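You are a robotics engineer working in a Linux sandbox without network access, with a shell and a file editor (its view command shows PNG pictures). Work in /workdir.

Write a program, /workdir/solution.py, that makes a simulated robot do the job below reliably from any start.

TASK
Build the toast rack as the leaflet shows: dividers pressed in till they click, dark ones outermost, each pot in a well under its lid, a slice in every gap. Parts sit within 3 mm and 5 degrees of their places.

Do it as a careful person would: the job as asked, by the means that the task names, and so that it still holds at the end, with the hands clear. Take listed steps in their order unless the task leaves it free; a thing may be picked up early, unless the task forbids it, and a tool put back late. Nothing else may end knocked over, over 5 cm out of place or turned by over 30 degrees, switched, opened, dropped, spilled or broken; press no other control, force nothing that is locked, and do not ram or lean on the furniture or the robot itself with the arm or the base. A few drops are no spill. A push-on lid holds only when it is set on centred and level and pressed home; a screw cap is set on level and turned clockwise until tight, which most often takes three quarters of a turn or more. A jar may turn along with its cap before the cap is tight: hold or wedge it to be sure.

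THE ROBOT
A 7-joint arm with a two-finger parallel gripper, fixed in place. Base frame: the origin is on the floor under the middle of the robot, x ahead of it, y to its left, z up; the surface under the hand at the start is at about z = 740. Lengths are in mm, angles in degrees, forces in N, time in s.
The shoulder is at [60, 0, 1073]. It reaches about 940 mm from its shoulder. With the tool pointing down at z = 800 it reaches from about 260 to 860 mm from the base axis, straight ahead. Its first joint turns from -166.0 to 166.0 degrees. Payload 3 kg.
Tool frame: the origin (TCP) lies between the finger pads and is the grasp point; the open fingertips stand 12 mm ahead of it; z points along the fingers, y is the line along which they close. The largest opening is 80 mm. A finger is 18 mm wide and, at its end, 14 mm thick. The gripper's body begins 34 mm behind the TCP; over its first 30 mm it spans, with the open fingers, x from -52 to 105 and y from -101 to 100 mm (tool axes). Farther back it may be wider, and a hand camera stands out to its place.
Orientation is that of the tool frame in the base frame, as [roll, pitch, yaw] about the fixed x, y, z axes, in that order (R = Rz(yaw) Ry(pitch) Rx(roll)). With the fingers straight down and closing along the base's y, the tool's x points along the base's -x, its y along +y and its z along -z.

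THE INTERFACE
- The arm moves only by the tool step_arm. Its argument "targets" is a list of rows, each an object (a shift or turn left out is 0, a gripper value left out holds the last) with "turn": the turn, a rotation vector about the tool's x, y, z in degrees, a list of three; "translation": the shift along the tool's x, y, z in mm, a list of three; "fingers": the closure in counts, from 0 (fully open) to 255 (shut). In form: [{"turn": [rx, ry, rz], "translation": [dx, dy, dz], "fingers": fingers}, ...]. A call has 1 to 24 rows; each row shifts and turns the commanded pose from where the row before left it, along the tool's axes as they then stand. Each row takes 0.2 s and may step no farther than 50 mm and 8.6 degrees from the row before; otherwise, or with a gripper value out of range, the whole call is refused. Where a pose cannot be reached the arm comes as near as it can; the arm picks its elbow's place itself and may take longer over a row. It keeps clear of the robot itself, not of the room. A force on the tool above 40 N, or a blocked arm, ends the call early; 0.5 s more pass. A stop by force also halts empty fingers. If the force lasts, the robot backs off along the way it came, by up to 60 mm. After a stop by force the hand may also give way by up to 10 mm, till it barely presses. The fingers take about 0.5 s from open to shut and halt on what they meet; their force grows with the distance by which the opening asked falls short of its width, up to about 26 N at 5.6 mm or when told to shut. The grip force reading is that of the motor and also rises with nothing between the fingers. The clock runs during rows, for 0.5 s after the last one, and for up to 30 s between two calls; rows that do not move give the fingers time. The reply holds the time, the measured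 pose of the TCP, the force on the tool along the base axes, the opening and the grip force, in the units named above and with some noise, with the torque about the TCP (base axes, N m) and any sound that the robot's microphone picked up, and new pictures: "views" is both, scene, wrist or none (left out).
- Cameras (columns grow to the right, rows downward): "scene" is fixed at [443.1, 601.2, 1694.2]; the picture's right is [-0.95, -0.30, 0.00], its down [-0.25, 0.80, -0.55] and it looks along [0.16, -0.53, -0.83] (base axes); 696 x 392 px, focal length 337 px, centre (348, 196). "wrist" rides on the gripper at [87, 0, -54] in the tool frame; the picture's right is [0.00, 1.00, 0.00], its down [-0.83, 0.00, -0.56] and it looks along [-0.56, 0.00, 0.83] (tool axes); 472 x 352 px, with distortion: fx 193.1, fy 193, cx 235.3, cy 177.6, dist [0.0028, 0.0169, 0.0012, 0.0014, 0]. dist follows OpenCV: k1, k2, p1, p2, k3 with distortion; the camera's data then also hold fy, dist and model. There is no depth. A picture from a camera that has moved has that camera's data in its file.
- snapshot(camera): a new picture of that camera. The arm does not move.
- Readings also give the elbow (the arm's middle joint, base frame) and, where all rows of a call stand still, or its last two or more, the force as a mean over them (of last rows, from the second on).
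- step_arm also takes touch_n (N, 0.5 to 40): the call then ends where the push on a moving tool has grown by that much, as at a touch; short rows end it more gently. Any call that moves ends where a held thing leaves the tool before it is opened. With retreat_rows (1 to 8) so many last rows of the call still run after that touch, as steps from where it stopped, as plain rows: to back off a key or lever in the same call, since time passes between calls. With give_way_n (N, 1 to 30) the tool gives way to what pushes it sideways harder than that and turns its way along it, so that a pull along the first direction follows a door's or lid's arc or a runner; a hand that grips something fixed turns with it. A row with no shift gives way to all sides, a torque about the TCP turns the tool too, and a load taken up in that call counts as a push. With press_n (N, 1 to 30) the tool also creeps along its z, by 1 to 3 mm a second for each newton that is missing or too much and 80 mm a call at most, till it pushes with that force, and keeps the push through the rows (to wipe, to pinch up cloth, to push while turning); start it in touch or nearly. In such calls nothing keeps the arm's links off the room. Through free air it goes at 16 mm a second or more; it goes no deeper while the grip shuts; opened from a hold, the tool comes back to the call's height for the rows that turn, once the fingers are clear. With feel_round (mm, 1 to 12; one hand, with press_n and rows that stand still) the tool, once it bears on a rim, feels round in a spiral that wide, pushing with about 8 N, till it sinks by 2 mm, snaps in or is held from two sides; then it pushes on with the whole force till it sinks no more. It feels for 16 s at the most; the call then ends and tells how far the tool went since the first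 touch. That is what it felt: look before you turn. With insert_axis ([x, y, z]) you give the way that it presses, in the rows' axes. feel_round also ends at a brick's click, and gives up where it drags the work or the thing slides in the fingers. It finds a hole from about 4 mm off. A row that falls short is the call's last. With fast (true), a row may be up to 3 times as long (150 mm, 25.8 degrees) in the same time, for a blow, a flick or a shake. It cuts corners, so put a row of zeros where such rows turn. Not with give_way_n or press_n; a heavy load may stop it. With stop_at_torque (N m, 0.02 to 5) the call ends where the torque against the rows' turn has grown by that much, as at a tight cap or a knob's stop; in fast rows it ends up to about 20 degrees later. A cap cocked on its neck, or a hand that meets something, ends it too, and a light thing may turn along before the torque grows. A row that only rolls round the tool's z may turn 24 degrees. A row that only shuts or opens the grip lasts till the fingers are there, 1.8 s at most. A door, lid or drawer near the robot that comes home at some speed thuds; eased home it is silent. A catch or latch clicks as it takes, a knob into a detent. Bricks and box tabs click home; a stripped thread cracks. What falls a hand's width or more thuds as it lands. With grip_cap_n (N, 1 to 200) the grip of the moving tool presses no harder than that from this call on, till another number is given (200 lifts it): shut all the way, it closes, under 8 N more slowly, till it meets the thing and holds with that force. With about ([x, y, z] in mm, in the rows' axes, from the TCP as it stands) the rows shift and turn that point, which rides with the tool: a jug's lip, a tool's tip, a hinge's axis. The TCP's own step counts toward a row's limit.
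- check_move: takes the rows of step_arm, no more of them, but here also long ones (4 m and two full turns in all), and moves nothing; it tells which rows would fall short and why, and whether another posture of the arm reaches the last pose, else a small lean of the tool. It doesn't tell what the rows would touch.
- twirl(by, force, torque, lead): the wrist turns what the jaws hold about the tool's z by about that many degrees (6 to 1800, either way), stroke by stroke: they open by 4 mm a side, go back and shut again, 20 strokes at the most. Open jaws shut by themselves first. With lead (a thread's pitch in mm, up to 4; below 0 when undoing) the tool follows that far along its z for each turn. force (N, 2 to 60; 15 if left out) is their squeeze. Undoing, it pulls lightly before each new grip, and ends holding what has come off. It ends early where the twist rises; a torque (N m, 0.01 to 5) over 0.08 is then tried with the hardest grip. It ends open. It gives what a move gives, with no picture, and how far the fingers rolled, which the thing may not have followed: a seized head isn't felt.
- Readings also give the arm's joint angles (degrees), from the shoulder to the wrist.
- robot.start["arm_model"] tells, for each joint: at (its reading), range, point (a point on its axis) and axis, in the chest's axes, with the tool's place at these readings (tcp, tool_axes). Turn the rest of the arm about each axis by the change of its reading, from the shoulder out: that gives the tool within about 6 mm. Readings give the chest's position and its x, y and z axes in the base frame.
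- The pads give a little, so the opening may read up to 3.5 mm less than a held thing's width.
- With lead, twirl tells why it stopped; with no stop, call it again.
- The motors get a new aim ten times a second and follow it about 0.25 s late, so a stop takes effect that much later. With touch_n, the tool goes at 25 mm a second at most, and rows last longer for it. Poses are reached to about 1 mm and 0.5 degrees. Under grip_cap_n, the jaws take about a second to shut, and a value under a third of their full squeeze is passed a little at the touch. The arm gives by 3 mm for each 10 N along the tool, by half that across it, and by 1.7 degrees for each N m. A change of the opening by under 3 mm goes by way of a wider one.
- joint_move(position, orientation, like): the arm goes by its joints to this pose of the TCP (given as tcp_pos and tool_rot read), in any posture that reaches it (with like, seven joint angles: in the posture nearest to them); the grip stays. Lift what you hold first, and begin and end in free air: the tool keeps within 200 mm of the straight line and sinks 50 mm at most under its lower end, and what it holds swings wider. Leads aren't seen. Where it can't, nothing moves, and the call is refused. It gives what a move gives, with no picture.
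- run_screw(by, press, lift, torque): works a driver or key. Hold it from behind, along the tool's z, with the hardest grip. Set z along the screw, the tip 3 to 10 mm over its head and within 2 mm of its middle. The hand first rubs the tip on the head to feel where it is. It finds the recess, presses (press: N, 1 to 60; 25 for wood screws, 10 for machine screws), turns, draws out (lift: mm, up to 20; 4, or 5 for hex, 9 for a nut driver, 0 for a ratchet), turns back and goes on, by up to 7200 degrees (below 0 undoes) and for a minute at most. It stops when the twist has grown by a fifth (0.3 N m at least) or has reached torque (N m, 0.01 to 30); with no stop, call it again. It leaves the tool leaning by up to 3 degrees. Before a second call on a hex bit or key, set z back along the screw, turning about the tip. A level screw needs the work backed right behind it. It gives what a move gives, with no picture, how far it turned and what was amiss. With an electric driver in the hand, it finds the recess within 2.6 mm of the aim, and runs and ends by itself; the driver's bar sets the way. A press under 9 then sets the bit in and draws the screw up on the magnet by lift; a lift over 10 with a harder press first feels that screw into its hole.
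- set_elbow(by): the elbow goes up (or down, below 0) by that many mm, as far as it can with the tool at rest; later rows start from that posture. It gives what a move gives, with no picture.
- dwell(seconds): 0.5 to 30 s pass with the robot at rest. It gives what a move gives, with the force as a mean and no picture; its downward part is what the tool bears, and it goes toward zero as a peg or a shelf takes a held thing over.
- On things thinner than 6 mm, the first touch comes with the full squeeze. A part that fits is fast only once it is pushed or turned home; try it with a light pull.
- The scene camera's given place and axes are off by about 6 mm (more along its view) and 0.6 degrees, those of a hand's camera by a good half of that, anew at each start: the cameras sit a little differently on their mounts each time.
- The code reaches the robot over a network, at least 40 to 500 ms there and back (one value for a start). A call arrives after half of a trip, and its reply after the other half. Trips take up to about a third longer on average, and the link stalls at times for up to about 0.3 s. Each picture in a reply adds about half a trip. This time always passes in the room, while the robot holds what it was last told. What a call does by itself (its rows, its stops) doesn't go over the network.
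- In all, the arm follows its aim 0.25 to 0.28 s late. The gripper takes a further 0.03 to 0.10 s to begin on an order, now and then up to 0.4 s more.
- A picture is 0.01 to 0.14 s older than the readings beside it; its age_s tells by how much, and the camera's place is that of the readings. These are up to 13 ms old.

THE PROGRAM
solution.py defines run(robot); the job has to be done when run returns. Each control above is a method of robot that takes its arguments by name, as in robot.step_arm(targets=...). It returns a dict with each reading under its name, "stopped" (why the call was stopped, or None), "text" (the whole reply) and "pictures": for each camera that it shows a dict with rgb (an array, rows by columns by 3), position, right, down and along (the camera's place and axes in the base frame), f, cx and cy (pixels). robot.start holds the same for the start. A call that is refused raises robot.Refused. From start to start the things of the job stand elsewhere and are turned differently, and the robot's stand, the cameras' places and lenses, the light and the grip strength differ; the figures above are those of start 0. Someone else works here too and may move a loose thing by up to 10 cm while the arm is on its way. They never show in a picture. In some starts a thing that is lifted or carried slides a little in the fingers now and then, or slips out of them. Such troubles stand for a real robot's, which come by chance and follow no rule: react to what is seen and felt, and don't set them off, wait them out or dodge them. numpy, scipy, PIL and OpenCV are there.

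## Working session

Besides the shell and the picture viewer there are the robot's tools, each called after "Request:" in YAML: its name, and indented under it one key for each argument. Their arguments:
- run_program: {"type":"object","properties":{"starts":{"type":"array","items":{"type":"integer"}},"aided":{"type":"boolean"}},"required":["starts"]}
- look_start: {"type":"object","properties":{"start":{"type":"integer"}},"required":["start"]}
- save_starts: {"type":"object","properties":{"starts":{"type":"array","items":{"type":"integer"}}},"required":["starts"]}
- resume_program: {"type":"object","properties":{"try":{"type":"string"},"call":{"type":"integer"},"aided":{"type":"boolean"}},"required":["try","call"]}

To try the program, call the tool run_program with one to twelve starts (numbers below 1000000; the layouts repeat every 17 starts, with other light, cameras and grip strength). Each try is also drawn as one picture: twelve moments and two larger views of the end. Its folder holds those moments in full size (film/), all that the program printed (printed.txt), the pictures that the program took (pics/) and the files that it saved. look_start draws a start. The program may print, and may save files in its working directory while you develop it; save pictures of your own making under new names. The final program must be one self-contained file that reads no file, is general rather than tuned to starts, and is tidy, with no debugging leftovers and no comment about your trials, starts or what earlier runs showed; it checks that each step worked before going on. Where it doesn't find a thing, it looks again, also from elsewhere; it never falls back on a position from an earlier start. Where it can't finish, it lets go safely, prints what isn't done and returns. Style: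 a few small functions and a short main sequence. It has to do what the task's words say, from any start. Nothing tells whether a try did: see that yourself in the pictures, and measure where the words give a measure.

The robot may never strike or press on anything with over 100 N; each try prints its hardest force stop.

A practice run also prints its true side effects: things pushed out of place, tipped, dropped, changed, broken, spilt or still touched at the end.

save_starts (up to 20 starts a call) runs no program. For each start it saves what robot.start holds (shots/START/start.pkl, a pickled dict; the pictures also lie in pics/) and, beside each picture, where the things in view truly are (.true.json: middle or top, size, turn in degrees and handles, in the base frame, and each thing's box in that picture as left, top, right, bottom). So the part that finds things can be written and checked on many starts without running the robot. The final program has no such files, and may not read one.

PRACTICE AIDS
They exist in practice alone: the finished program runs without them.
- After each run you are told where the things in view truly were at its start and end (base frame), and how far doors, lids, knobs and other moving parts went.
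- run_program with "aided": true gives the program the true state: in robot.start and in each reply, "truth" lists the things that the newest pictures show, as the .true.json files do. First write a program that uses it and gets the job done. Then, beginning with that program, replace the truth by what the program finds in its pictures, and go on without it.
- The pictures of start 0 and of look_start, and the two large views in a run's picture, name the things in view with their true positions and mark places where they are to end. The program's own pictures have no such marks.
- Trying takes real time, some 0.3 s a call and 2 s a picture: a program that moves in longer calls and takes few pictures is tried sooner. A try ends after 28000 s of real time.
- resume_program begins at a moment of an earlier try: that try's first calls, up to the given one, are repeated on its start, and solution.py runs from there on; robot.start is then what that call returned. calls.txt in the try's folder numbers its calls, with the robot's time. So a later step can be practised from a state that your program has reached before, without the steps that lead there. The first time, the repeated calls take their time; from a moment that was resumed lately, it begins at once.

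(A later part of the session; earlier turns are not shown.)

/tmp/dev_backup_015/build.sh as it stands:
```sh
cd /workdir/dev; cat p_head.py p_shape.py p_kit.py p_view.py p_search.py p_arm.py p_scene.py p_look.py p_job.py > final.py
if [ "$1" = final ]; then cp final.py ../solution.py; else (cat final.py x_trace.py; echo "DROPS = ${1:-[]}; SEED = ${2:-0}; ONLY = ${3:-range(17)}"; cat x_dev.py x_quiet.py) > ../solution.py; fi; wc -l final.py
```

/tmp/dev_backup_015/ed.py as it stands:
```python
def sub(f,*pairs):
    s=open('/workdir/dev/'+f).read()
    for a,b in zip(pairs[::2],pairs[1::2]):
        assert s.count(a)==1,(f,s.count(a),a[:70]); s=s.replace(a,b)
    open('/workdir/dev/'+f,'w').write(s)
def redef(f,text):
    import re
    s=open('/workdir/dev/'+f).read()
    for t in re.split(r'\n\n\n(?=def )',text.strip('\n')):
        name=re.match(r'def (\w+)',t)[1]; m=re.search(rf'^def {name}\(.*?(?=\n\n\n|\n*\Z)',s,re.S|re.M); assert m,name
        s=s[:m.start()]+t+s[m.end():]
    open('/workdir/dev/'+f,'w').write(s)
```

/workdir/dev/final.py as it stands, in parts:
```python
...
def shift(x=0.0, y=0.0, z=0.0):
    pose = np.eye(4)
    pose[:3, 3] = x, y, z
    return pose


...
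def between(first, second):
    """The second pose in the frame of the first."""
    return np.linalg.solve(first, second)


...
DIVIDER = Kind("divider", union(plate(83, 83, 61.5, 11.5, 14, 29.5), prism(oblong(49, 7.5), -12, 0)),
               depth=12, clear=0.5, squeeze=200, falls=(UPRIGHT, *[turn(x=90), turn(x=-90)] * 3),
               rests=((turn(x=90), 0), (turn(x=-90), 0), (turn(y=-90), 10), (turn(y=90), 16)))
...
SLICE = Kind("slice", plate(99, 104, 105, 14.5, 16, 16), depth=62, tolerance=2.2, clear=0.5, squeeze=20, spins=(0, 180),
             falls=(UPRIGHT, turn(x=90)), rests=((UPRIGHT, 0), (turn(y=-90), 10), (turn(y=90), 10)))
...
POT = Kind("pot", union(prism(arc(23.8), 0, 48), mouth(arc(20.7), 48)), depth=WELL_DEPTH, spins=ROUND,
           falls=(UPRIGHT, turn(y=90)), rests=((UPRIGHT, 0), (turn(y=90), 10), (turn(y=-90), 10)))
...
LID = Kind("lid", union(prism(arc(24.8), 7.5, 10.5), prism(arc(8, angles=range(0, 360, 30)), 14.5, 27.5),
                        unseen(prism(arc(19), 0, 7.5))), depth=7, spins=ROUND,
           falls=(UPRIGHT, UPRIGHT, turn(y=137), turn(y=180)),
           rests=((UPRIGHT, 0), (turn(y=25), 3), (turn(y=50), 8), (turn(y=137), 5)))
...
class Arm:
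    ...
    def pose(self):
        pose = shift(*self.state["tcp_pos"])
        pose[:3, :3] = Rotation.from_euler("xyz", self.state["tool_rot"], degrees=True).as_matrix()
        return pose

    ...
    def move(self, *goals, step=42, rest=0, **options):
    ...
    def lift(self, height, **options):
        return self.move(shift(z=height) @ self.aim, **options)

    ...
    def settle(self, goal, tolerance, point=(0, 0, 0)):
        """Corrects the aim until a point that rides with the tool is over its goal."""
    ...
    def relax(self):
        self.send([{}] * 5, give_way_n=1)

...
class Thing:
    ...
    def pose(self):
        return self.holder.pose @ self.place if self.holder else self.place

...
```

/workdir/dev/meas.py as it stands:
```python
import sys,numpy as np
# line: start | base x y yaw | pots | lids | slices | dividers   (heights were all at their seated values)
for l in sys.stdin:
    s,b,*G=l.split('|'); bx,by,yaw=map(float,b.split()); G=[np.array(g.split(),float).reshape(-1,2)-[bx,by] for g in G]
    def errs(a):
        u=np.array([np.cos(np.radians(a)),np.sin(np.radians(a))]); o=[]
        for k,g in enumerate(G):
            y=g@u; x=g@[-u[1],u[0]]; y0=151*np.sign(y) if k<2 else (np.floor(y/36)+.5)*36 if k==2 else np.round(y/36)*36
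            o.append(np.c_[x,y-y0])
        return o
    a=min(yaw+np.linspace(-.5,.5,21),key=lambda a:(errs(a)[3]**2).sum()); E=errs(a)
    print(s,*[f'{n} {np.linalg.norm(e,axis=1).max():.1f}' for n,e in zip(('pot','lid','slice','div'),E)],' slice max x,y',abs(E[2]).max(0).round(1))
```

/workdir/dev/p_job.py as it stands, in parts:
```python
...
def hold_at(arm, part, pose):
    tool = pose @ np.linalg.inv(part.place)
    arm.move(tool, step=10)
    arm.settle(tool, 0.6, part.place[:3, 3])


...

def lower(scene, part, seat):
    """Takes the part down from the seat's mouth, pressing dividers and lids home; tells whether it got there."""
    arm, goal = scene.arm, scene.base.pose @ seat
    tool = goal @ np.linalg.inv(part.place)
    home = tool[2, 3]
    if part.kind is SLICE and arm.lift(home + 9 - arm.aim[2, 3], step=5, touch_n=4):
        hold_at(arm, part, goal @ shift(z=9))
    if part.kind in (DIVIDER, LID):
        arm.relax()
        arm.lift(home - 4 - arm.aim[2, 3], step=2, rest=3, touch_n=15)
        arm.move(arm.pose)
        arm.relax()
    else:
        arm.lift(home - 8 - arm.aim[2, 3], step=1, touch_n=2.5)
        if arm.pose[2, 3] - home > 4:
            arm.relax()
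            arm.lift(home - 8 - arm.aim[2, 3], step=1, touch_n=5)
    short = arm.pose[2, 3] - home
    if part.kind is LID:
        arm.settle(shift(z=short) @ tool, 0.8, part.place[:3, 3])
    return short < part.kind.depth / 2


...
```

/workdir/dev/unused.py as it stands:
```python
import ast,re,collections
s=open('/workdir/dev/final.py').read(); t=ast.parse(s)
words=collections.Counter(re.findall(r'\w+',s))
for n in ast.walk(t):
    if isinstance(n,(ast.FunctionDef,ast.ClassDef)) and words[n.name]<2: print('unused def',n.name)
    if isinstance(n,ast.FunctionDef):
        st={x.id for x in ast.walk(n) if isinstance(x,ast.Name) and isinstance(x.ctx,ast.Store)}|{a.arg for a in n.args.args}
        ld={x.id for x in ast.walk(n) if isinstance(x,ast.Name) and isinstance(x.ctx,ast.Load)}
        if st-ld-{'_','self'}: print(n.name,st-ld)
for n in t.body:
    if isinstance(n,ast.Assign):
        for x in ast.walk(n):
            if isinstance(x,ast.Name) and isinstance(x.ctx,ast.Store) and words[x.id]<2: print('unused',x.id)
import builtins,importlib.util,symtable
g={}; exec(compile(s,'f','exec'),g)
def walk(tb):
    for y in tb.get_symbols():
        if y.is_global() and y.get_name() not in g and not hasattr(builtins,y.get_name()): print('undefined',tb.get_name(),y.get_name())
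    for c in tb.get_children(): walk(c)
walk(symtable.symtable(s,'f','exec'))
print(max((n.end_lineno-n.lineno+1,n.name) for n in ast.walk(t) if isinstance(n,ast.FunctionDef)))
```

View /workdir/dev/nogo.png

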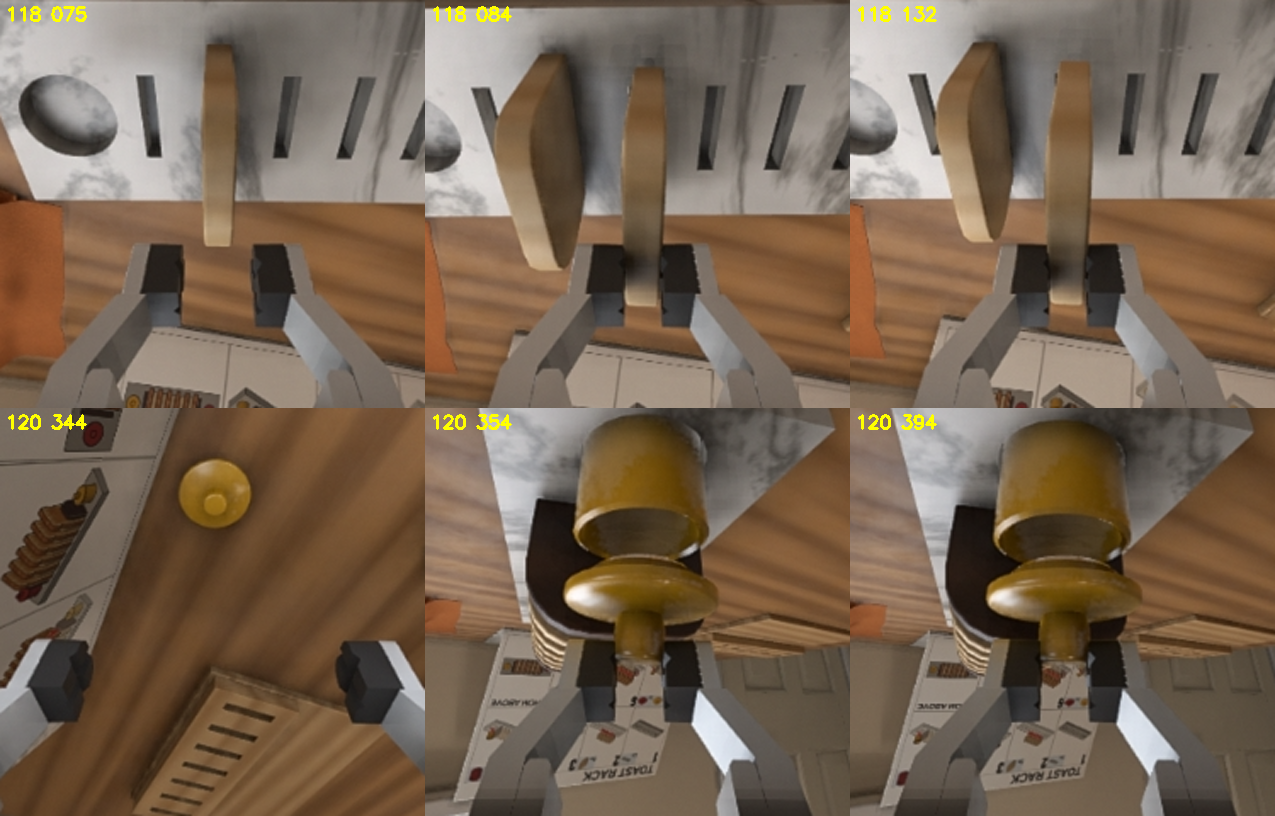

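```bash
cd /workdir/dev && cat > e11.py <<'E'
from ed import *
redef('p_job.py','''
def lower(scene, part, seat):
    """Takes the part down from the seat's mouth; tells whether it got there."""
    arm, home = scene.arm, scene.base.pose @ seat @ np.linalg.inv(part.place)
    if part.kind in (DIVIDER, LID):
        press_in(arm, part, home)
    else:
        stand_in(arm, part, home)
    return arm.pose[2, 3] - home[2, 3] < part.kind.depth / 2
''')
sub('p_job.py','''def lower(scene''','''def press_in(arm, part, home):
    """Presses a divider or a lid home, giving way sideways. A lid has some play and is then centred."""
    arm.relax()
    arm.lift(home[2, 3] - 4 - arm.aim[2, 3], step=2, rest=3, touch_n=15)
    arm.move(arm.pose)
    arm.relax()
    if part.kind is LID:
        arm.settle(shift(z=arm.pose[2, 3] - home[2, 3]) @ home, 0.8, part.place[:3, 3])


def stand_in(arm, part, home):
    """Lowers a pot or a slice until it stands. Nothing guides a slice, so it is lowered again if it drifts."""
    for _ in range(3):
        if part.kind is SLICE and arm.lift(home[2, 3] + 9 - arm.aim[2, 3], step=5, touch_n=4):
            hold_at(arm, part, shift(z=9) @ home @ part.place)
        arm.lift(home[2, 3] - 8 - arm.aim[2, 3], step=1, touch_n=2.5)
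        *drift, short = between(home @ part.place, part.pose)[:3, 3]
        if part.kind is POT or short > 4 or np.hypot(*drift) < 1.1:
            break
    if short > 4:
        arm.relax()
        arm.lift(home[2, 3] - 8 - arm.aim[2, 3], step=1, touch_n=5)


def lower(scene''')
E
python3 e11.py; bash build.sh final; awk 'length>120' final.py; python3 unused.py
```

```text
1435 final.py
unused def __str__
undefined top y
(27, 'scorer')
```

Request:
run_program:
  starts: [1006,1007,1008,1009,1010,1011,1012,1013,1014,1016,1018,1019]
  aided: false

```text
start 1006: the program ran to its end; ended at 859 s after 405 calls; force stops 0; side effects: none; picture: runs/021_start1006/film.png
truly, at the start (base frame, mm): marble base middle [488.0, -163.0, 753.0], turned -133.0 degrees; jam pot middle [462.0, 245.0, 764.0], turned -33.0 degrees; jam pot lid middle [591.0, 375.0, 754.0], turned 41.0 degrees; honey pot middle [709.0, -84.0, 764.0], turned 88.0 degrees; honey pot lid middle [750.0, 9.0, 754.0], turned -73.0 degrees; toast slice middle [530.0, -434.0, 804.0], turned 7.0 degrees; toast slice middle [535.0, -470.0, 804.0], turned 7.0 degrees; toast slice middle [539.0, -506.0, 804.0], turned 7.0 degrees; toast slice middle [543.0, -542.0, 804.0], turned 7.0 degrees; toast slice middle [547.0, -577.0, 804.0], turned 7.0 degrees; toast slice middle [551.0, -613.0, 804.0], turned 7.0 degrees; end divider middle [665.0, 206.0, 789.0], turned -90.0 degrees; rack divider middle [665.0, 278.0, 789.0], turned -90.0 degrees; rack divider middle [665.0, 242.0, 789.0], turned -90.0 degrees; rack divider middle [665.0, 170.0, 789.0], turned -90.0 degrees; rack divider middle [665.0, 98.0, 789.0], turned -90.0 degrees
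truly, at the end (base frame, mm): marble base middle [487.0, -162.0, 753.0], turned -133.0 degrees; jam pot lid middle [590.0, -53.0, 807.0], turned 5.0 degrees; honey pot middle [384.0, -272.0, 776.0], turned 121.0 degrees; honey pot lid middle [384.0, -272.0, 807.0], turned -59.0 degrees; toast slice middle [549.0, -96.0, 818.0], turned -43.0 degrees; toast slice middle [523.0, -123.0, 818.0], turned -43.0 degrees; toast slice middle [500.0, -149.0, 818.0], turned -43.0 degrees; toast slice middle [474.0, -177.0, 818.0], turned -43.0 degrees; toast slice middle [452.0, -202.0, 818.0], turned -43.0 degrees; toast slice middle [427.0, -229.0, 818.0], turned -43.0 degrees; rack divider middle [463.0, -189.0, 791.0], turned -133.0 degrees; rack divider middle [438.0, -215.0, 791.0], turned -133.0 degrees; end divider middle [413.0, -241.0, 791.0], turned -133.0 degrees; ribbed bread board middle [541.0, -524.0, 758.0], turned -83.0 degrees
The toast rack is built.

start 1007: the program ran to its end; ended at 997 s after 517 calls; force stops 0; side effects: none; picture: runs/021_start1007/film.png
truly, at the start (base frame, mm): marble base middle [590.0, -183.0, 753.0], turned -179.0 degrees; jam pot middle [625.0, 210.0, 774.0], turned 167.0 degrees; jam pot lid middle [835.0, 334.0, 754.0], turned 14.0 degrees; honey pot middle [557.0, -37.0, 764.0], turned 72.0 degrees; honey pot lid middle [717.0, 328.0, 754.0], turned 8.0 degrees; toast slice middle [622.0, -437.0, 804.0], turned 11.0 degrees; toast slice middle [629.0, -472.0, 804.0], turned 11.0 degrees; toast slice middle [636.0, -508.0, 804.0], turned 11.0 degrees; toast slice middle [643.0, -543.0, 804.0], turned 11.0 degrees; toast slice middle [650.0, -578.0, 804.0], turned 11.0 degrees; toast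 slice middle [657.0, -614.0, 804.0], turned 11.0 degrees; end divider middle [765.0, 206.0, 789.0], turned -90.0 degrees; rack divider middle [765.0, 278.0, 789.0], turned -90.0 degrees; rack divider middle [765.0, 242.0, 789.0], turned -90.0 degrees; rack divider middle [765.0, 170.0, 789.0], turned -90.0 degrees; rack divider middle [765.0, 98.0, 789.0], turned -90.0 degrees
truly, at the end (base frame, mm): marble base middle [589.0, -183.0, 753.0], turned -179.0 degrees; jam pot middle [741.0, -181.0, 776.0], turned 127.0 degrees; jam pot lid middle [741.0, -181.0, 807.0], turned -25.0 degrees; honey pot middle [438.0, -185.0, 776.0], turned 95.0 degrees; honey pot lid middle [437.0, -186.0, 807.0], turned -97.0 degrees; toast slice middle [498.0, -183.0, 818.0], turned -89.0 degrees; toast slice middle [534.0, -183.0, 818.0], turned -89.0 degrees; toast slice middle [678.0, -180.0, 818.0], turned -89.0 degrees; toast slice middle [571.0, -183.0, 818.0], turned -89.0 degrees; toast slice middle [644.0, -183.0, 818.0], turned -89.0 degrees; toast slice middle [606.0, -183.0, 818.0], turned 91.0 degrees; end divider middle [697.0, -181.0, 791.0], turned -179.0 degrees; rack divider middle [661.0, -182.0, 791.0], turned -179.0 degrees; rack divider middle [625.0, -183.0, 791.0], turned -179.0 degrees; rack divider middle [589.0, -183.0, 791.0], turned -179.0 degrees; rack divider middle [553.0, -184.0, 791.0], turned -179.0 degrees
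The toast rack is built.

start 1008: the program ran to its end; ended at 712 s after 367 calls; force stops 0; side effects: none; picture: runs/021_start1008/film.png
truly, at the start (base frame, mm): marble base middle [594.0, -39.0, 753.0], turned -95.0 degrees; jam pot middle [515.0, 420.0, 764.0], turned 81.0 degrees; jam pot lid middle [541.0, 349.0, 759.0], turned -73.0 degrees; honey pot middle [687.0, 510.0, 764.0], turned -39.0 degrees; honey pot lid middle [741.0, -34.0, 754.0], turned -67.0 degrees; toast slice middle [623.0, -288.0, 804.0], turned 1.0 degrees; toast slice middle [624.0, -323.0, 804.0], turned 1.0 degrees; toast slice middle [625.0, -359.0, 804.0], turned 1.0 degrees; toast slice middle [626.0, -395.0, 804.0], turned 1.0 degrees; toast slice middle [627.0, -431.0, 804.0], turned 1.0 degrees; toast slice middle [628.0, -467.0, 804.0], turned 1.0 degrees; end divider middle [715.0, 356.0, 789.0], turned -90.0 degrees; rack divider middle [715.0, 428.0, 789.0], turned -90.0 degrees; rack divider middle [715.0, 392.0, 789.0], turned -90.0 degrees; rack divider middle [715.0, 320.0, 789.0], turned -90.0 degrees; rack divider middle [715.0, 248.0, 789.0], turned -90.0 degrees
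truly, at the end (base frame, mm): marble base middle [593.0, -39.0, 753.0], turned -95.0 degrees; jam pot lid middle [606.0, 111.0, 807.0], turned -66.0 degrees; honey pot middle [581.0, -190.0, 776.0], turned -166.0 degrees; honey pot lid middle [581.0, -190.0, 807.0], turned -122.0 degrees; toast slice middle [601.0, 49.0, 818.0], turned -5.0 degrees; toast slice middle [598.0, 14.0, 818.0], turned -4.0 degrees; toast slice middle [595.0, -22.0, 818.0], turned -4.0 degrees; toast slice middle [593.0, -58.0, 818.0], turned -5.0 degrees; toast slice middle [590.0, -94.0, 818.0], turned -5.0 degrees; toast slice middle [586.0, -129.0, 818.0], turned -5.0 degrees; rack divider middle [591.0, -75.0, 791.0], turned -95.0 degrees; rack divider middle [588.0, -111.0, 791.0], turned -95.0 degrees; end divider middle [585.0, -147.0, 791.0], turned -95.0 degrees; ribbed bread board middle [626.0, -377.0, 758.0], turned -89.0 degrees; orange napkin middle [870.0, -235.0, 747.0], its own corners [[738.0, -275.0, 741.0], [995.0, -285.0, 741.0], [1001.0, -152.0, 741.0], [739.0, -177.0, 741.0]], 46% lying open
The toast rack is built.

start 1009: the program ran to its end; ended at 744 s after 429 calls; force stops 0; side effects: none; picture: runs/021_start1009/film.png
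truly, at the start (base frame, mm): marble base middle [549.0, -16.0, 753.0], turned -165.0 degrees; jam pot middle [590.0, 290.0, 770.0], turned 78.0 degrees; jam pot lid middle [864.0, 160.0, 754.0], turned -74.0 degrees; honey pot middle [858.0, 294.0, 764.0], turned -78.0 degrees; honey pot lid middle [574.0, 154.0, 754.0], turned 16.0 degrees; toast slice middle [647.0, -334.0, 804.0], turned -7.0 degrees; toast slice middle [643.0, -369.0, 804.0], turned -7.0 degrees; toast slice middle [638.0, -405.0, 804.0], turned -7.0 degrees; toast slice middle [634.0, -441.0, 804.0], turned -7.0 degrees; toast slice middle [629.0, -477.0, 804.0], turned -7.0 degrees; toast slice middle [625.0, -512.0, 804.0], turned -7.0 degrees; end divider middle [765.0, 306.0, 789.0], turned -90.0 degrees; rack divider middle [765.0, 378.0, 789.0], turned -90.0 degrees; rack divider middle [765.0, 342.0, 789.0], turned -90.0 degrees; rack divider middle [765.0, 270.0, 789.0], turned -90.0 degrees; rack divider middle [765.0, 198.0, 789.0], turned -90.0 degrees
truly, at the end (base frame, mm): marble base middle [548.0, -16.0, 753.0], turned -165.0 degrees; jam pot middle [695.0, 23.0, 776.0], turned 36.0 degrees; jam pot lid middle [696.0, 23.0, 807.0], turned -80.0 degrees; honey pot middle [403.0, -57.0, 776.0], turned -41.0 degrees; honey pot lid middle [403.0, -56.0, 807.0], turned -22.0 degrees; toast slice middle [461.0, -40.0, 818.0], turned -75.0 degrees; toast slice middle [634.0, 6.0, 818.0], turned -75.0 degrees; toast slice middle [496.0, -31.0, 818.0], turned -75.0 degrees; toast slice middle [600.0, -2.0, 818.0], turned -74.0 degrees; toast slice middle [531.0, -20.0, 818.0], turned -75.0 degrees; toast slice middle [565.0, -11.0, 818.0], turned -75.0 degrees; rack divider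 middle [618.0, 2.0, 791.0], turned -165.0 degrees; rack divider middle [583.0, -7.0, 791.0], turned -165.0 degrees; rack divider middle [548.0, -16.0, 791.0], turned -165.0 degrees; rack divider middle [513.0, -26.0, 791.0], turned -165.0 degrees; rack divider middle [479.0, -35.0, 791.0], turned -165.0 degrees
The toast rack is built.

start 1010: the program ran to its end; ended at 928 s after 465 calls; force stops 0; side effects: none; picture: runs/021_start1010/film.png
truly, at the start (base frame, mm): marble base middle [541.0, -225.0, 753.0], turned -100.0 degrees; jam pot middle [477.0, 245.0, 764.0], turned 130.0 degrees; jam pot lid middle [753.0, -51.0, 754.0], turned 4.0 degrees; honey pot middle [624.0, 319.0, 764.0], turned 121.0 degrees; honey pot lid middle [682.0, -149.0, 754.0], turned 61.0 degrees; toast slice middle [530.0, -479.0, 804.0], turned 3.0 degrees; toast slice middle [532.0, -515.0, 804.0], turned 3.0 degrees; toast slice middle [533.0, -551.0, 804.0], turned 3.0 degrees; toast slice middle [535.0, -587.0, 804.0], turned 3.0 degrees; toast slice middle [537.0, -623.0, 804.0], turned 3.0 degrees; toast slice middle [539.0, -659.0, 804.0], turned 3.0 degrees; end divider middle [665.0, 156.0, 789.0], turned -90.0 degrees; rack divider middle [665.0, 228.0, 789.0], turned -90.0 degrees; rack divider middle [665.0, 192.0, 789.0], turned -90.0 degrees; rack divider middle [665.0, 120.0, 789.0], turned -90.0 degrees; rack divider middle [665.0, 48.0, 789.0], turned -90.0 degrees
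truly, at the end (base frame, mm): marble base middle [540.0, -225.0, 753.0], turned -100.0 degrees; honey pot middle [515.0, -374.0, 776.0], turned 3.0 degrees; honey pot lid middle [514.0, -373.0, 807.0], turned -170.0 degrees; toast slice middle [557.0, -136.0, 818.0], turned -10.0 degrees; toast slice middle [550.0, -172.0, 818.0], turned -10.0 degrees; toast slice middle [544.0, -207.0, 818.0], turned -10.0 degrees; toast slice middle [537.0, -243.0, 818.0], turned -10.0 degrees; toast slice middle [531.0, -278.0, 818.0], turned -10.0 degrees; toast slice middle [525.0, -314.0, 818.0], turned -10.0 degrees; rack divider middle [540.0, -225.0, 791.0], turned -100.0 degrees; rack divider middle [534.0, -260.0, 791.0], turned -100.0 degrees; rack divider middle [527.0, -296.0, 791.0], turned -100.0 degrees; end divider middle [521.0, -331.0, 791.0], turned -100.0 degrees; ribbed bread board middle [534.0, -569.0, 758.0], turned -87.0 degrees; orange napkin middle [820.0, -435.0, 747.0], its own corners [[688.0, -475.0, 741.0], [945.0, -485.0, 741.0], [951.0, -352.0, 741.0], [690.0, -376.0, 741.0]], 47% lying open
The toast rack is built.

start 1011: the program ran to its end; ended at 808 s after 408 calls; force stops 0; side effects: none; picture: runs/021_start1011/film.png
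truly, at the start (base frame, mm): marble base middle [516.0, -218.0, 753.0], turned 9.0 degrees; jam pot middle [547.0, 271.0, 764.0], turned 68.0 degrees; jam pot lid middle [717.0, -75.0, 754.0], turned 81.0 degrees; honey pot middle [531.0, -66.0, 764.0], turned 53.0 degrees; honey pot lid middle [518.0, 49.0, 764.0], turned 144.0 degrees; toast slice middle [575.0, -476.0, 804.0], turned 5.0 degrees; toast slice middle [578.0, -512.0, 804.0], turned 5.0 degrees; toast slice middle [582.0, -548.0, 804.0], turned 5.0 degrees; toast slice middle [585.0, -584.0, 804.0], turned 5.0 degrees; toast slice middle [588.0, -620.0, 804.0], turned 5.0 degrees; toast slice middle [591.0, -656.0, 804.0], turned 5.0 degrees; end divider middle [656.0, 157.0, 789.0], turned -88.0 degrees; rack divider middle [654.0, 229.0, 789.0], turned -88.0 degrees; rack divider middle [655.0, 193.0, 789.0], turned -88.0 degrees; rack divider middle [657.0, 121.0, 789.0], turned -88.0 degrees; rack divider middle [660.0, 49.0, 789.0], turned -88.0 degrees
truly, at the end (base frame, mm): marble base middle [516.0, -217.0, 753.0], turned 9.0 degrees; jam pot middle [665.0, -193.0, 776.0], turned 34.0 degrees; jam pot lid middle [665.0, -193.0, 807.0], turned 75.0 degrees; honey pot middle [367.0, -241.0, 776.0], turned 94.0 degrees; honey pot lid middle [366.0, -241.0, 807.0], turned 126.0 degrees; toast slice middle [427.0, -231.0, 818.0], turned -81.0 degrees; toast slice middle [462.0, -227.0, 818.0], turned -81.0 degrees; toast slice middle [605.0, -203.0, 818.0], turned -81.0 degrees; toast slice middle [498.0, -220.0, 818.0], turned -81.0 degrees; toast slice middle [569.0, -208.0, 818.0], turned -81.0 degrees; toast slice middle [534.0, -214.0, 818.0], turned -81.0 degrees; rack divider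 middle [516.0, -217.0, 791.0], turned -171.0 degrees; rack divider middle [480.0, -223.0, 791.0], turned -171.0 degrees; rack divider middle [445.0, -229.0, 791.0], turned -171.0 degrees; end divider middle [409.0, -234.0, 791.0], turned -171.0 degrees; divider board middle [602.0, 119.0, 752.0], turned -88.0 degrees
The toast rack is built.

start 1012: the program ran to its end; ended at 777 s after 397 calls; force stops 0; side effects: none; picture: runs/021_start1012/film.png
truly, at the start (base frame, mm): marble base middle [503.0, -77.0, 753.0], turned -140.0 degrees; jam pot middle [609.0, 336.0, 774.0], turned 55.0 degrees; jam pot lid middle [529.0, 363.0, 754.0], turned 3.0 degrees; honey pot middle [789.0, 75.0, 764.0], turned -115.0 degrees; honey pot lid middle [549.0, 219.0, 764.0], turned 33.0 degrees; toast slice middle [632.0, -335.0, 804.0], turned -13.0 degrees; toast slice middle [624.0, -370.0, 804.0], turned -13.0 degrees; toast slice middle [616.0, -405.0, 804.0], turned -13.0 degrees; toast slice middle [607.0, -441.0, 804.0], turned -13.0 degrees; toast slice middle [599.0, -476.0, 804.0], turned -13.0 degrees; toast slice middle [591.0, -511.0, 804.0], turned -13.0 degrees; end divider middle [713.0, 306.0, 789.0], turned -95.0 degrees; rack divider middle [719.0, 378.0, 789.0], turned -95.0 degrees; rack divider middle [716.0, 342.0, 789.0], turned -95.0 degrees; rack divider middle [710.0, 270.0, 789.0], turned -95.0 degrees; rack divider middle [703.0, 199.0, 789.0], turned -95.0 degrees
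truly, at the end (base frame, mm): marble base middle [501.0, -77.0, 753.0], turned -140.0 degrees; jam pot lid middle [618.0, 19.0, 807.0], turned -22.0 degrees; honey pot middle [386.0, -174.0, 776.0], turned -93.0 degrees; honey pot lid middle [386.0, -174.0, 807.0], turned 17.0 degrees; toast slice middle [572.0, -20.0, 818.0], turned -50.0 degrees; toast slice middle [543.0, -43.0, 818.0], turned -50.0 degrees; toast slice middle [517.0, -66.0, 818.0], turned -50.0 degrees; toast slice middle [487.0, -90.0, 818.0], turned -50.0 degrees; toast slice middle [433.0, -134.0, 818.0], turned -50.0 degrees; toast slice middle [460.0, -111.0, 818.0], turned -50.0 degrees; rack divider middle [501.0, -77.0, 791.0], turned -141.0 degrees; rack divider middle [474.0, -100.0, 791.0], turned -140.0 degrees; rack divider middle [446.0, -123.0, 791.0], turned -140.0 degrees; end divider middle [419.0, -146.0, 791.0], turned -140.0 degrees; ribbed bread board middle [611.0, -423.0, 758.0], turned -103.0 degrees
The toast rack is built.

start 1013: the program ran to its end; ended at 859 s after 456 calls; force stops 0; side effects: none; picture: runs/021_start1013/film.png
truly, at the start (base frame, mm): marble base middle [598.0, -233.0, 753.0], turned 178.0 degrees; jam pot middle [482.0, 163.0, 769.0], turned -147.0 degrees; jam pot lid middle [551.0, 296.0, 754.0], turned 154.0 degrees; honey pot middle [493.0, 76.0, 771.0], turned -171.0 degrees; honey pot lid middle [730.0, -50.0, 754.0], turned -99.0 degrees; toast slice middle [604.0, -480.0, 804.0], turned -13.0 degrees; toast slice middle [596.0, -515.0, 804.0], turned -13.0 degrees; toast slice middle [587.0, -550.0, 804.0], turned -13.0 degrees; toast slice middle [579.0, -585.0, 804.0], turned -13.0 degrees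; toast slice middle [571.0, -620.0, 804.0], turned -13.0 degrees; toast slice middle [563.0, -655.0, 804.0], turned -13.0 degrees; end divider middle [665.0, 156.0, 789.0], turned -90.0 degrees; rack divider middle [665.0, 228.0, 789.0], turned -90.0 degrees; rack divider middle [665.0, 192.0, 789.0], turned -90.0 degrees; rack divider middle [665.0, 120.0, 789.0], turned -90.0 degrees; rack divider middle [665.0, 48.0, 789.0], turned -90.0 degrees
truly, at the end (base frame, mm): marble base middle [596.0, -232.0, 753.0], turned 178.0 degrees; jam pot middle [748.0, -237.0, 776.0], turned 175.0 degrees; jam pot lid middle [747.0, -236.0, 807.0], turned 104.0 degrees; honey pot middle [446.0, -229.0, 776.0], turned 168.0 degrees; honey pot lid middle [445.0, -228.0, 807.0], turned -130.0 degrees; toast slice middle [506.0, -230.0, 818.0], turned -91.0 degrees; toast slice middle [686.0, -235.0, 818.0], turned -92.0 degrees; toast slice middle [542.0, -230.0, 818.0], turned -92.0 degrees; toast slice middle [651.0, -233.0, 818.0], turned -91.0 degrees; toast slice middle [579.0, -231.0, 818.0], turned -92.0 degrees; toast slice middle [614.0, -232.0, 818.0], turned -92.0 degrees; end divider middle [704.0, -235.0, 791.0], turned 178.0 degrees; rack divider middle [668.0, -234.0, 791.0], turned 178.0 degrees; rack divider middle [632.0, -233.0, 791.0], turned 178.0 degrees; rack divider middle [596.0, -232.0, 791.0], turned 178.0 degrees; rack divider middle [561.0, -232.0, 791.0], turned 178.0 degrees
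light divider: it slipped out of the fingers
The toast rack is built.

start 1014: the program ran to its end; ended at 949 s after 472 calls; force stops 0; side effects: none; picture: runs/021_start1014/film.png
truly, at the start (base frame, mm): marble base middle [681.0, -44.0, 753.0], turned -1.0 degrees; jam pot middle [567.0, 402.0, 764.0], turned 101.0 degrees; jam pot lid middle [628.0, 264.0, 764.0], turned -4.0 degrees; honey pot middle [852.0, 191.0, 764.0], turned 160.0 degrees; honey pot lid middle [671.0, 426.0, 754.0], turned -83.0 degrees; toast slice middle [699.0, -329.0, 804.0], turned 2.0 degrees; toast slice middle [701.0, -365.0, 804.0], turned 2.0 degrees; toast slice middle [702.0, -401.0, 804.0], turned 2.0 degrees; toast slice middle [704.0, -437.0, 804.0], turned 2.0 degrees; toast slice middle [705.0, -473.0, 804.0], turned 2.0 degrees; toast slice middle [707.0, -509.0, 804.0], turned 2.0 degrees; end divider middle [765.0, 306.0, 789.0], turned -90.0 degrees; rack divider middle [765.0, 378.0, 789.0], turned -90.0 degrees; rack divider middle [765.0, 342.0, 789.0], turned -90.0 degrees; rack divider middle [765.0, 270.0, 789.0], turned -90.0 degrees; rack divider middle [765.0, 198.0, 789.0], turned -90.0 degrees
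truly, at the end (base frame, mm): marble base middle [680.0, -43.0, 753.0], turned -1.0 degrees; jam pot middle [529.0, -41.0, 776.0], turned 61.0 degrees; jam pot lid middle [530.0, -41.0, 807.0], turned -28.0 degrees; honey pot middle [832.0, -45.0, 776.0], turned 153.0 degrees; honey pot lid middle [832.0, -46.0, 807.0], turned -118.0 degrees; toast slice middle [590.0, -43.0, 818.0], turned -91.0 degrees; toast slice middle [627.0, -43.0, 818.0], turned -90.0 degrees; toast slice middle [770.0, -44.0, 818.0], turned -91.0 degrees; toast slice middle [661.0, -43.0, 818.0], turned -91.0 degrees; toast slice middle [735.0, -44.0, 818.0], turned -91.0 degrees; toast slice middle [699.0, -44.0, 818.0], turned 89.0 degrees; end divider middle [788.0, -45.0, 791.0], turned -1.0 degrees; rack divider middle [752.0, -44.0, 791.0], turned -1.0 degrees; rack divider middle [716.0, -44.0, 791.0], turned -1.0 degrees; rack divider middle [680.0, -43.0, 791.0], turned -1.0 degrees; rack divider middle [644.0, -43.0, 791.0], turned -1.0 degrees
The toast rack is built.

start 1016: the program ran to its end; ended at 890 s after 408 calls; force stops 0; side effects: none; picture: runs/021_start1016/film.png
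truly, at the start (base frame, mm): marble base middle [484.0, -175.0, 753.0], turned -54.0 degrees; jam pot middle [508.0, 248.0, 774.0], turned -43.0 degrees; jam pot lid middle [474.0, 133.0, 754.0], turned -32.0 degrees; honey pot middle [506.0, 346.0, 764.0], turned 162.0 degrees; honey pot lid middle [645.0, 375.0, 754.0], turned 157.0 degrees; toast slice middle [534.0, -429.0, 804.0], turned 5.0 degrees; toast slice middle [538.0, -465.0, 804.0], turned 5.0 degrees; toast slice middle [541.0, -501.0, 804.0], turned 5.0 degrees; toast slice middle [545.0, -536.0, 804.0], turned 5.0 degrees; toast slice middle [548.0, -572.0, 804.0], turned 5.0 degrees; toast slice middle [551.0, -608.0, 804.0], turned 5.0 degrees; end divider middle [665.0, 206.0, 789.0], turned -90.0 degrees; rack divider middle [665.0, 278.0, 789.0], turned -90.0 degrees; rack divider middle [665.0, 242.0, 789.0], turned -90.0 degrees; rack divider middle [665.0, 170.0, 789.0], turned -90.0 degrees; rack divider middle [665.0, 98.0, 789.0], turned -90.0 degrees
truly, at the end (base frame, mm): marble base middle [483.0, -174.0, 753.0], turned -54.0 degrees; jam pot lid middle [394.0, -51.0, 807.0], turned -77.0 degrees; honey pot middle [573.0, -296.0, 776.0], turned 87.0 degrees; honey pot lid middle [572.0, -296.0, 807.0], turned 100.0 degrees; toast slice middle [431.0, -102.0, 818.0], turned 37.0 degrees; toast slice middle [451.0, -131.0, 818.0], turned 37.0 degrees; toast slice middle [473.0, -159.0, 818.0], turned 36.0 degrees; toast slice middle [494.0, -189.0, 818.0], turned 36.0 degrees; toast slice middle [515.0, -218.0, 818.0], turned 36.0 degrees; toast slice middle [537.0, -247.0, 818.0], turned 36.0 degrees; end divider middle [420.0, -87.0, 791.0], turned -54.0 degrees; rack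 divider middle [441.0, -116.0, 791.0], turned -54.0 degrees; rack divider middle [462.0, -145.0, 791.0], turned -54.0 degrees; rack divider middle [505.0, -203.0, 791.0], turned -54.0 degrees; rack divider middle [526.0, -232.0, 791.0], turned -54.0 degrees; end divider middle [547.0, -261.0, 791.0], turned -54.0 degrees
The toast rack is built.

start 1018: the program ran to its end; ended at 942 s after 526 calls; force stops 0; side effects: none; picture: runs/021_start1018/film.png
truly, at the start (base frame, mm): marble base middle [503.0, -245.0, 753.0], turned 87.0 degrees; jam pot middle [471.0, 156.0, 764.0], turned 102.0 degrees; jam pot lid middle [572.0, 317.0, 754.0], turned -176.0 degrees; honey pot middle [665.0, 283.0, 764.0], turned 63.0 degrees; honey pot lid middle [455.0, -10.0, 754.0], turned -73.0 degrees; toast slice middle [565.0, -485.0, 804.0], turned 0.0 degrees; toast slice middle [565.0, -521.0, 804.0], turned 0.0 degrees; toast slice middle [565.0, -557.0, 804.0], turned 0.0 degrees; toast slice middle [565.0, -593.0, 804.0], turned 0.0 degrees; toast slice middle [565.0, -629.0, 804.0], turned 0.0 degrees; toast slice middle [565.0, -665.0, 804.0], turned 0.0 degrees; end divider middle [665.0, 156.0, 789.0], turned -90.0 degrees; rack divider middle [665.0, 228.0, 789.0], turned -90.0 degrees; rack divider middle [665.0, 192.0, 789.0], turned -90.0 degrees; rack divider middle [665.0, 120.0, 789.0], turned -90.0 degrees; rack divider middle [665.0, 48.0, 789.0], turned -90.0 degrees
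truly, at the end (base frame, mm): marble base middle [502.0, -245.0, 753.0], turned 87.0 degrees; jam pot middle [509.0, -93.0, 776.0], turned 4.0 degrees; jam pot lid middle [509.0, -93.0, 807.0], turned 91.0 degrees; honey pot middle [495.0, -396.0, 776.0], turned -40.0 degrees; honey pot lid middle [495.0, -396.0, 807.0], turned -103.0 degrees; toast slice middle [506.0, -156.0, 818.0], turned -3.0 degrees; toast slice middle [506.0, -190.0, 818.0], turned -3.0 degrees; toast slice middle [502.0, -227.0, 818.0], turned -3.0 degrees; toast slice middle [501.0, -262.0, 818.0], turned -3.0 degrees; toast slice middle [499.0, -299.0, 818.0], turned -3.0 degrees; toast slice middle [499.0, -334.0, 818.0], turned -3.0 degrees; end divider middle [507.0, -137.0, 791.0], turned -93.0 degrees; rack divider middle [506.0, -173.0, 791.0], turned -93.0 degrees; rack divider middle [504.0, -209.0, 791.0], turned -93.0 degrees; rack divider middle [502.0, -245.0, 791.0], turned -93.0 degrees; rack divider middle [501.0, -281.0, 791.0], turned -93.0 degrees
The toast rack is built.

start 1019: the program ran to its end; ended at 935 s after 435 calls; force stops 0; side effects: none; picture: runs/021_start1019/film.png
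truly, at the start (base frame, mm): marble base middle [327.0, -439.0, 753.0], turned 64.0 degrees; jam pot middle [739.0, -333.0, 764.0], turned 37.0 degrees; jam pot lid middle [766.0, -150.0, 754.0], turned -146.0 degrees; honey pot middle [588.0, -209.0, 774.0], turned -154.0 degrees; honey pot lid middle [529.0, -158.0, 755.0], turned -128.0 degrees; toast slice middle [108.0, -583.0, 804.0], turned -46.0 degrees; toast slice middle [83.0, -608.0, 804.0], turned -46.0 degrees; toast slice middle [57.0, -633.0, 804.0], turned -46.0 degrees; toast slice middle [31.0, -658.0, 804.0], turned -46.0 degrees; toast slice middle [5.0, -683.0, 804.0], turned -46.0 degrees; toast slice middle [-20.0, -709.0, 804.0], turned -46.0 degrees; end divider middle [687.0, -254.0, 789.0], turned -135.0 degrees; rack divider middle [737.0, -203.0, 789.0], turned -135.0 degrees; rack divider middle [712.0, -229.0, 789.0], turned -135.0 degrees; rack divider middle [661.0, -279.0, 789.0], turned -135.0 degrees; rack divider middle [610.0, -330.0, 789.0], turned -135.0 degrees
truly, at the end (base frame, mm): marble base middle [327.0, -439.0, 753.0], turned 64.0 degrees; jam pot lid middle [393.0, -304.0, 807.0], turned 141.0 degrees; honey pot middle [259.0, -575.0, 776.0], turned 117.0 degrees; honey pot lid middle [259.0, -574.0, 807.0], turned 171.0 degrees; toast slice middle [368.0, -360.0, 818.0], turned -26.0 degrees; toast slice middle [351.0, -391.0, 818.0], turned -26.0 degrees; toast slice middle [337.0, -422.0, 818.0], turned -26.0 degrees; toast slice middle [320.0, -455.0, 818.0], turned -26.0 degrees; toast slice middle [303.0, -486.0, 818.0], turned -26.0 degrees; toast slice middle [285.0, -520.0, 818.0], turned -27.0 degrees; rack divider middle [311.0, -471.0, 791.0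], turned -116.0 degrees; rack divider middle [295.0, -504.0, 791.0], turned -116.0 degrees; end divider middle [279.0, -536.0, 791.0], turned -116.0 degrees; ribbed bread board middle [44.0, -646.0, 758.0], turned -136.0 degrees; orange napkin middle [378.0, -782.0, 747.0], its own corners [[256.0, -717.0, 741.0], [431.0, -905.0, 741.0], [529.0, -816.0, 741.0], [326.0, -648.0, 741.0]], 46% lying open; toast rack leaflet middle [694.0, -608.0, 873.0], turned -134.0 degrees
The toast rack is built.
```

```bash
cd /workdir/dev && cp ../solution.py final_021.py && python3 meas.py <<'E'
1006|487 -162 -133|384 -272|590 -53 384 -272|549 -96 523 -123 500 -149 474 -177 452 -202 427 -229|463 -189 438 -215 413 -241
1007|589 -183 -179|741 -181 438 -185|741 -181 437 -186|498 -183 534 -183 678 -180 571 -183 644 -183 606 -183|697 -181 661 -182 625 -183 553 -184
1008|593 -39 -95|581 -190|606 111 581 -190|601 49 598 14 595 -22 593 -58 590 -94 586 -129|591 -75 588 -111 585 -147
1009|548 -16 -165|695 23 403 -57|696 23 403 -56|461 -40 634 6 496 -31 600 -2 531 -20 565 -11|618 2 583 -7 513 -26 479 -35
1010|540 -225 -100|515 -374|514 -373|557 -136 550 -172 544 -207 537 -243 531 -278 525 -314|534 -260 527 -296 521 -331
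1011|516 -217 9|665 -193 367 -241|665 -193 366 -241|427 -231 462 -227 605 -203 498 -220 569 -208 534 -214|480 -223 445 -229 409 -234
1012|501 -77 -140|386 -174|618 19 386 -174|572 -20 543 -43 517 -66 487 -90 433 -134 460 -111|474 -100 446 -123 419 -146
1013|596 -232 178|748 -237 446 -229|747 -236 445 -228|506 -230 686 -235 542 -230 651 -233 579 -231 614 -232|704 -235 668 -234 632 -233 561 -232
1014|680 -43 -1|529 -41 832 -45|530 -41 832 -46|590 -43 627 -43 770 -44 661 -43 735 -44 699 -44|788 -45 752 -44 716 -44 644 -43
1016|483 -174 -54|573 -296|394 -51 572 -296|431 -102 451 -131 473 -159 494 -189 515 -218 537 -247|420 -87 441 -116 462 -145 505 -203 526 -232 547 -261
1018|502 -245 87|509 -93 495 -396|509 -93 495 -396|506 -156 506 -190 502 -227 501 -262 499 -299 499 -334|507 -137 506 -173 504 -209 501 -281
1019|327 -439 64|259 -575|393 -304 259 -574|368 -360 351 -391 337 -422 320 -455 303 -486 285 -520|311 -471 295 -504 279 -536
E
python3 - <<'E'
import glob,cv2,numpy as np
A=[];B=[]
for d in sorted(glob.glob('/workdir/runs/021*')):
    F=sorted(glob.glob(d+'/pics/*wrist.png'))
    A.append(cv2.putText(cv2.imread(F[-16])[20:270].copy(),d[-4:],(5,20),0,.6,(0,255,255),2))
    im=cv2.imread(sorted(glob.glob(d+'/film/*'))[-1]); h,w=im.shape[:2]
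    B.append(cv2.putText(cv2.resize(im[int(h*.22):int(h*.78),int(w*.33):int(w*.67)],(380,350),interpolation=cv2.INTER_CUBIC),d[-4:],(5,20),0,.6,(0,255,255),2))
cv2.imwrite('endA.png',np.vstack([np.hstack(A[i:i+3]) for i in range(0,12,3)]))
cv2.imwrite('endB.png',np.vstack([np.hstack(B[i:i+4]) for i in range(0,12,4)]))
E
```

```text
1006 pot 0.6 lid 1.6 slice 2.0 div 0.8  slice max x,y [1.7 1.8]
1007 pot 1.1 lid 1.1 slice 1.8 div 0.6  slice max x,y [1.5 1. ]
1008 pot 0.5 lid 1.3 slice 2.0 div 0.8  slice max x,y [1.5 1.6]
1009 pot 2.2 lid 2.1 slice 1.5 div 0.7  slice max x,y [1.1 1.2]
1010 pot 1.8 lid 1.0 slice 1.1 div 0.6  slice max x,y [1.  0.6]
1011 pot 0.2 lid 1.0 slice 1.5 div 0.5  slice max x,y [1.2 0.9]
1012 pot 0.6 lid 1.8 slice 2.3 div 0.8  slice max x,y [2.1 1.3]
1013 pot 1.5 lid 0.1 slice 1.1 div 1.4  slice max x,y [0.6 1. ]
1014 pot 1.1 lid 1.1 slice 1.5 div 0.6  slice max x,y [1.5 1. ]
1016 pot 0.8 lid 1.2 slice 1.3 div 0.8  slice max x,y [0.8 1.2]
1018 pot 1.2 lid 1.2 slice 1.8 div 0.7  slice max x,y [1.4 1.1]
1019 pot 1.3 lid 1.2 slice 2.2 div 0.5  slice max x,y [1.8 1.7]
```

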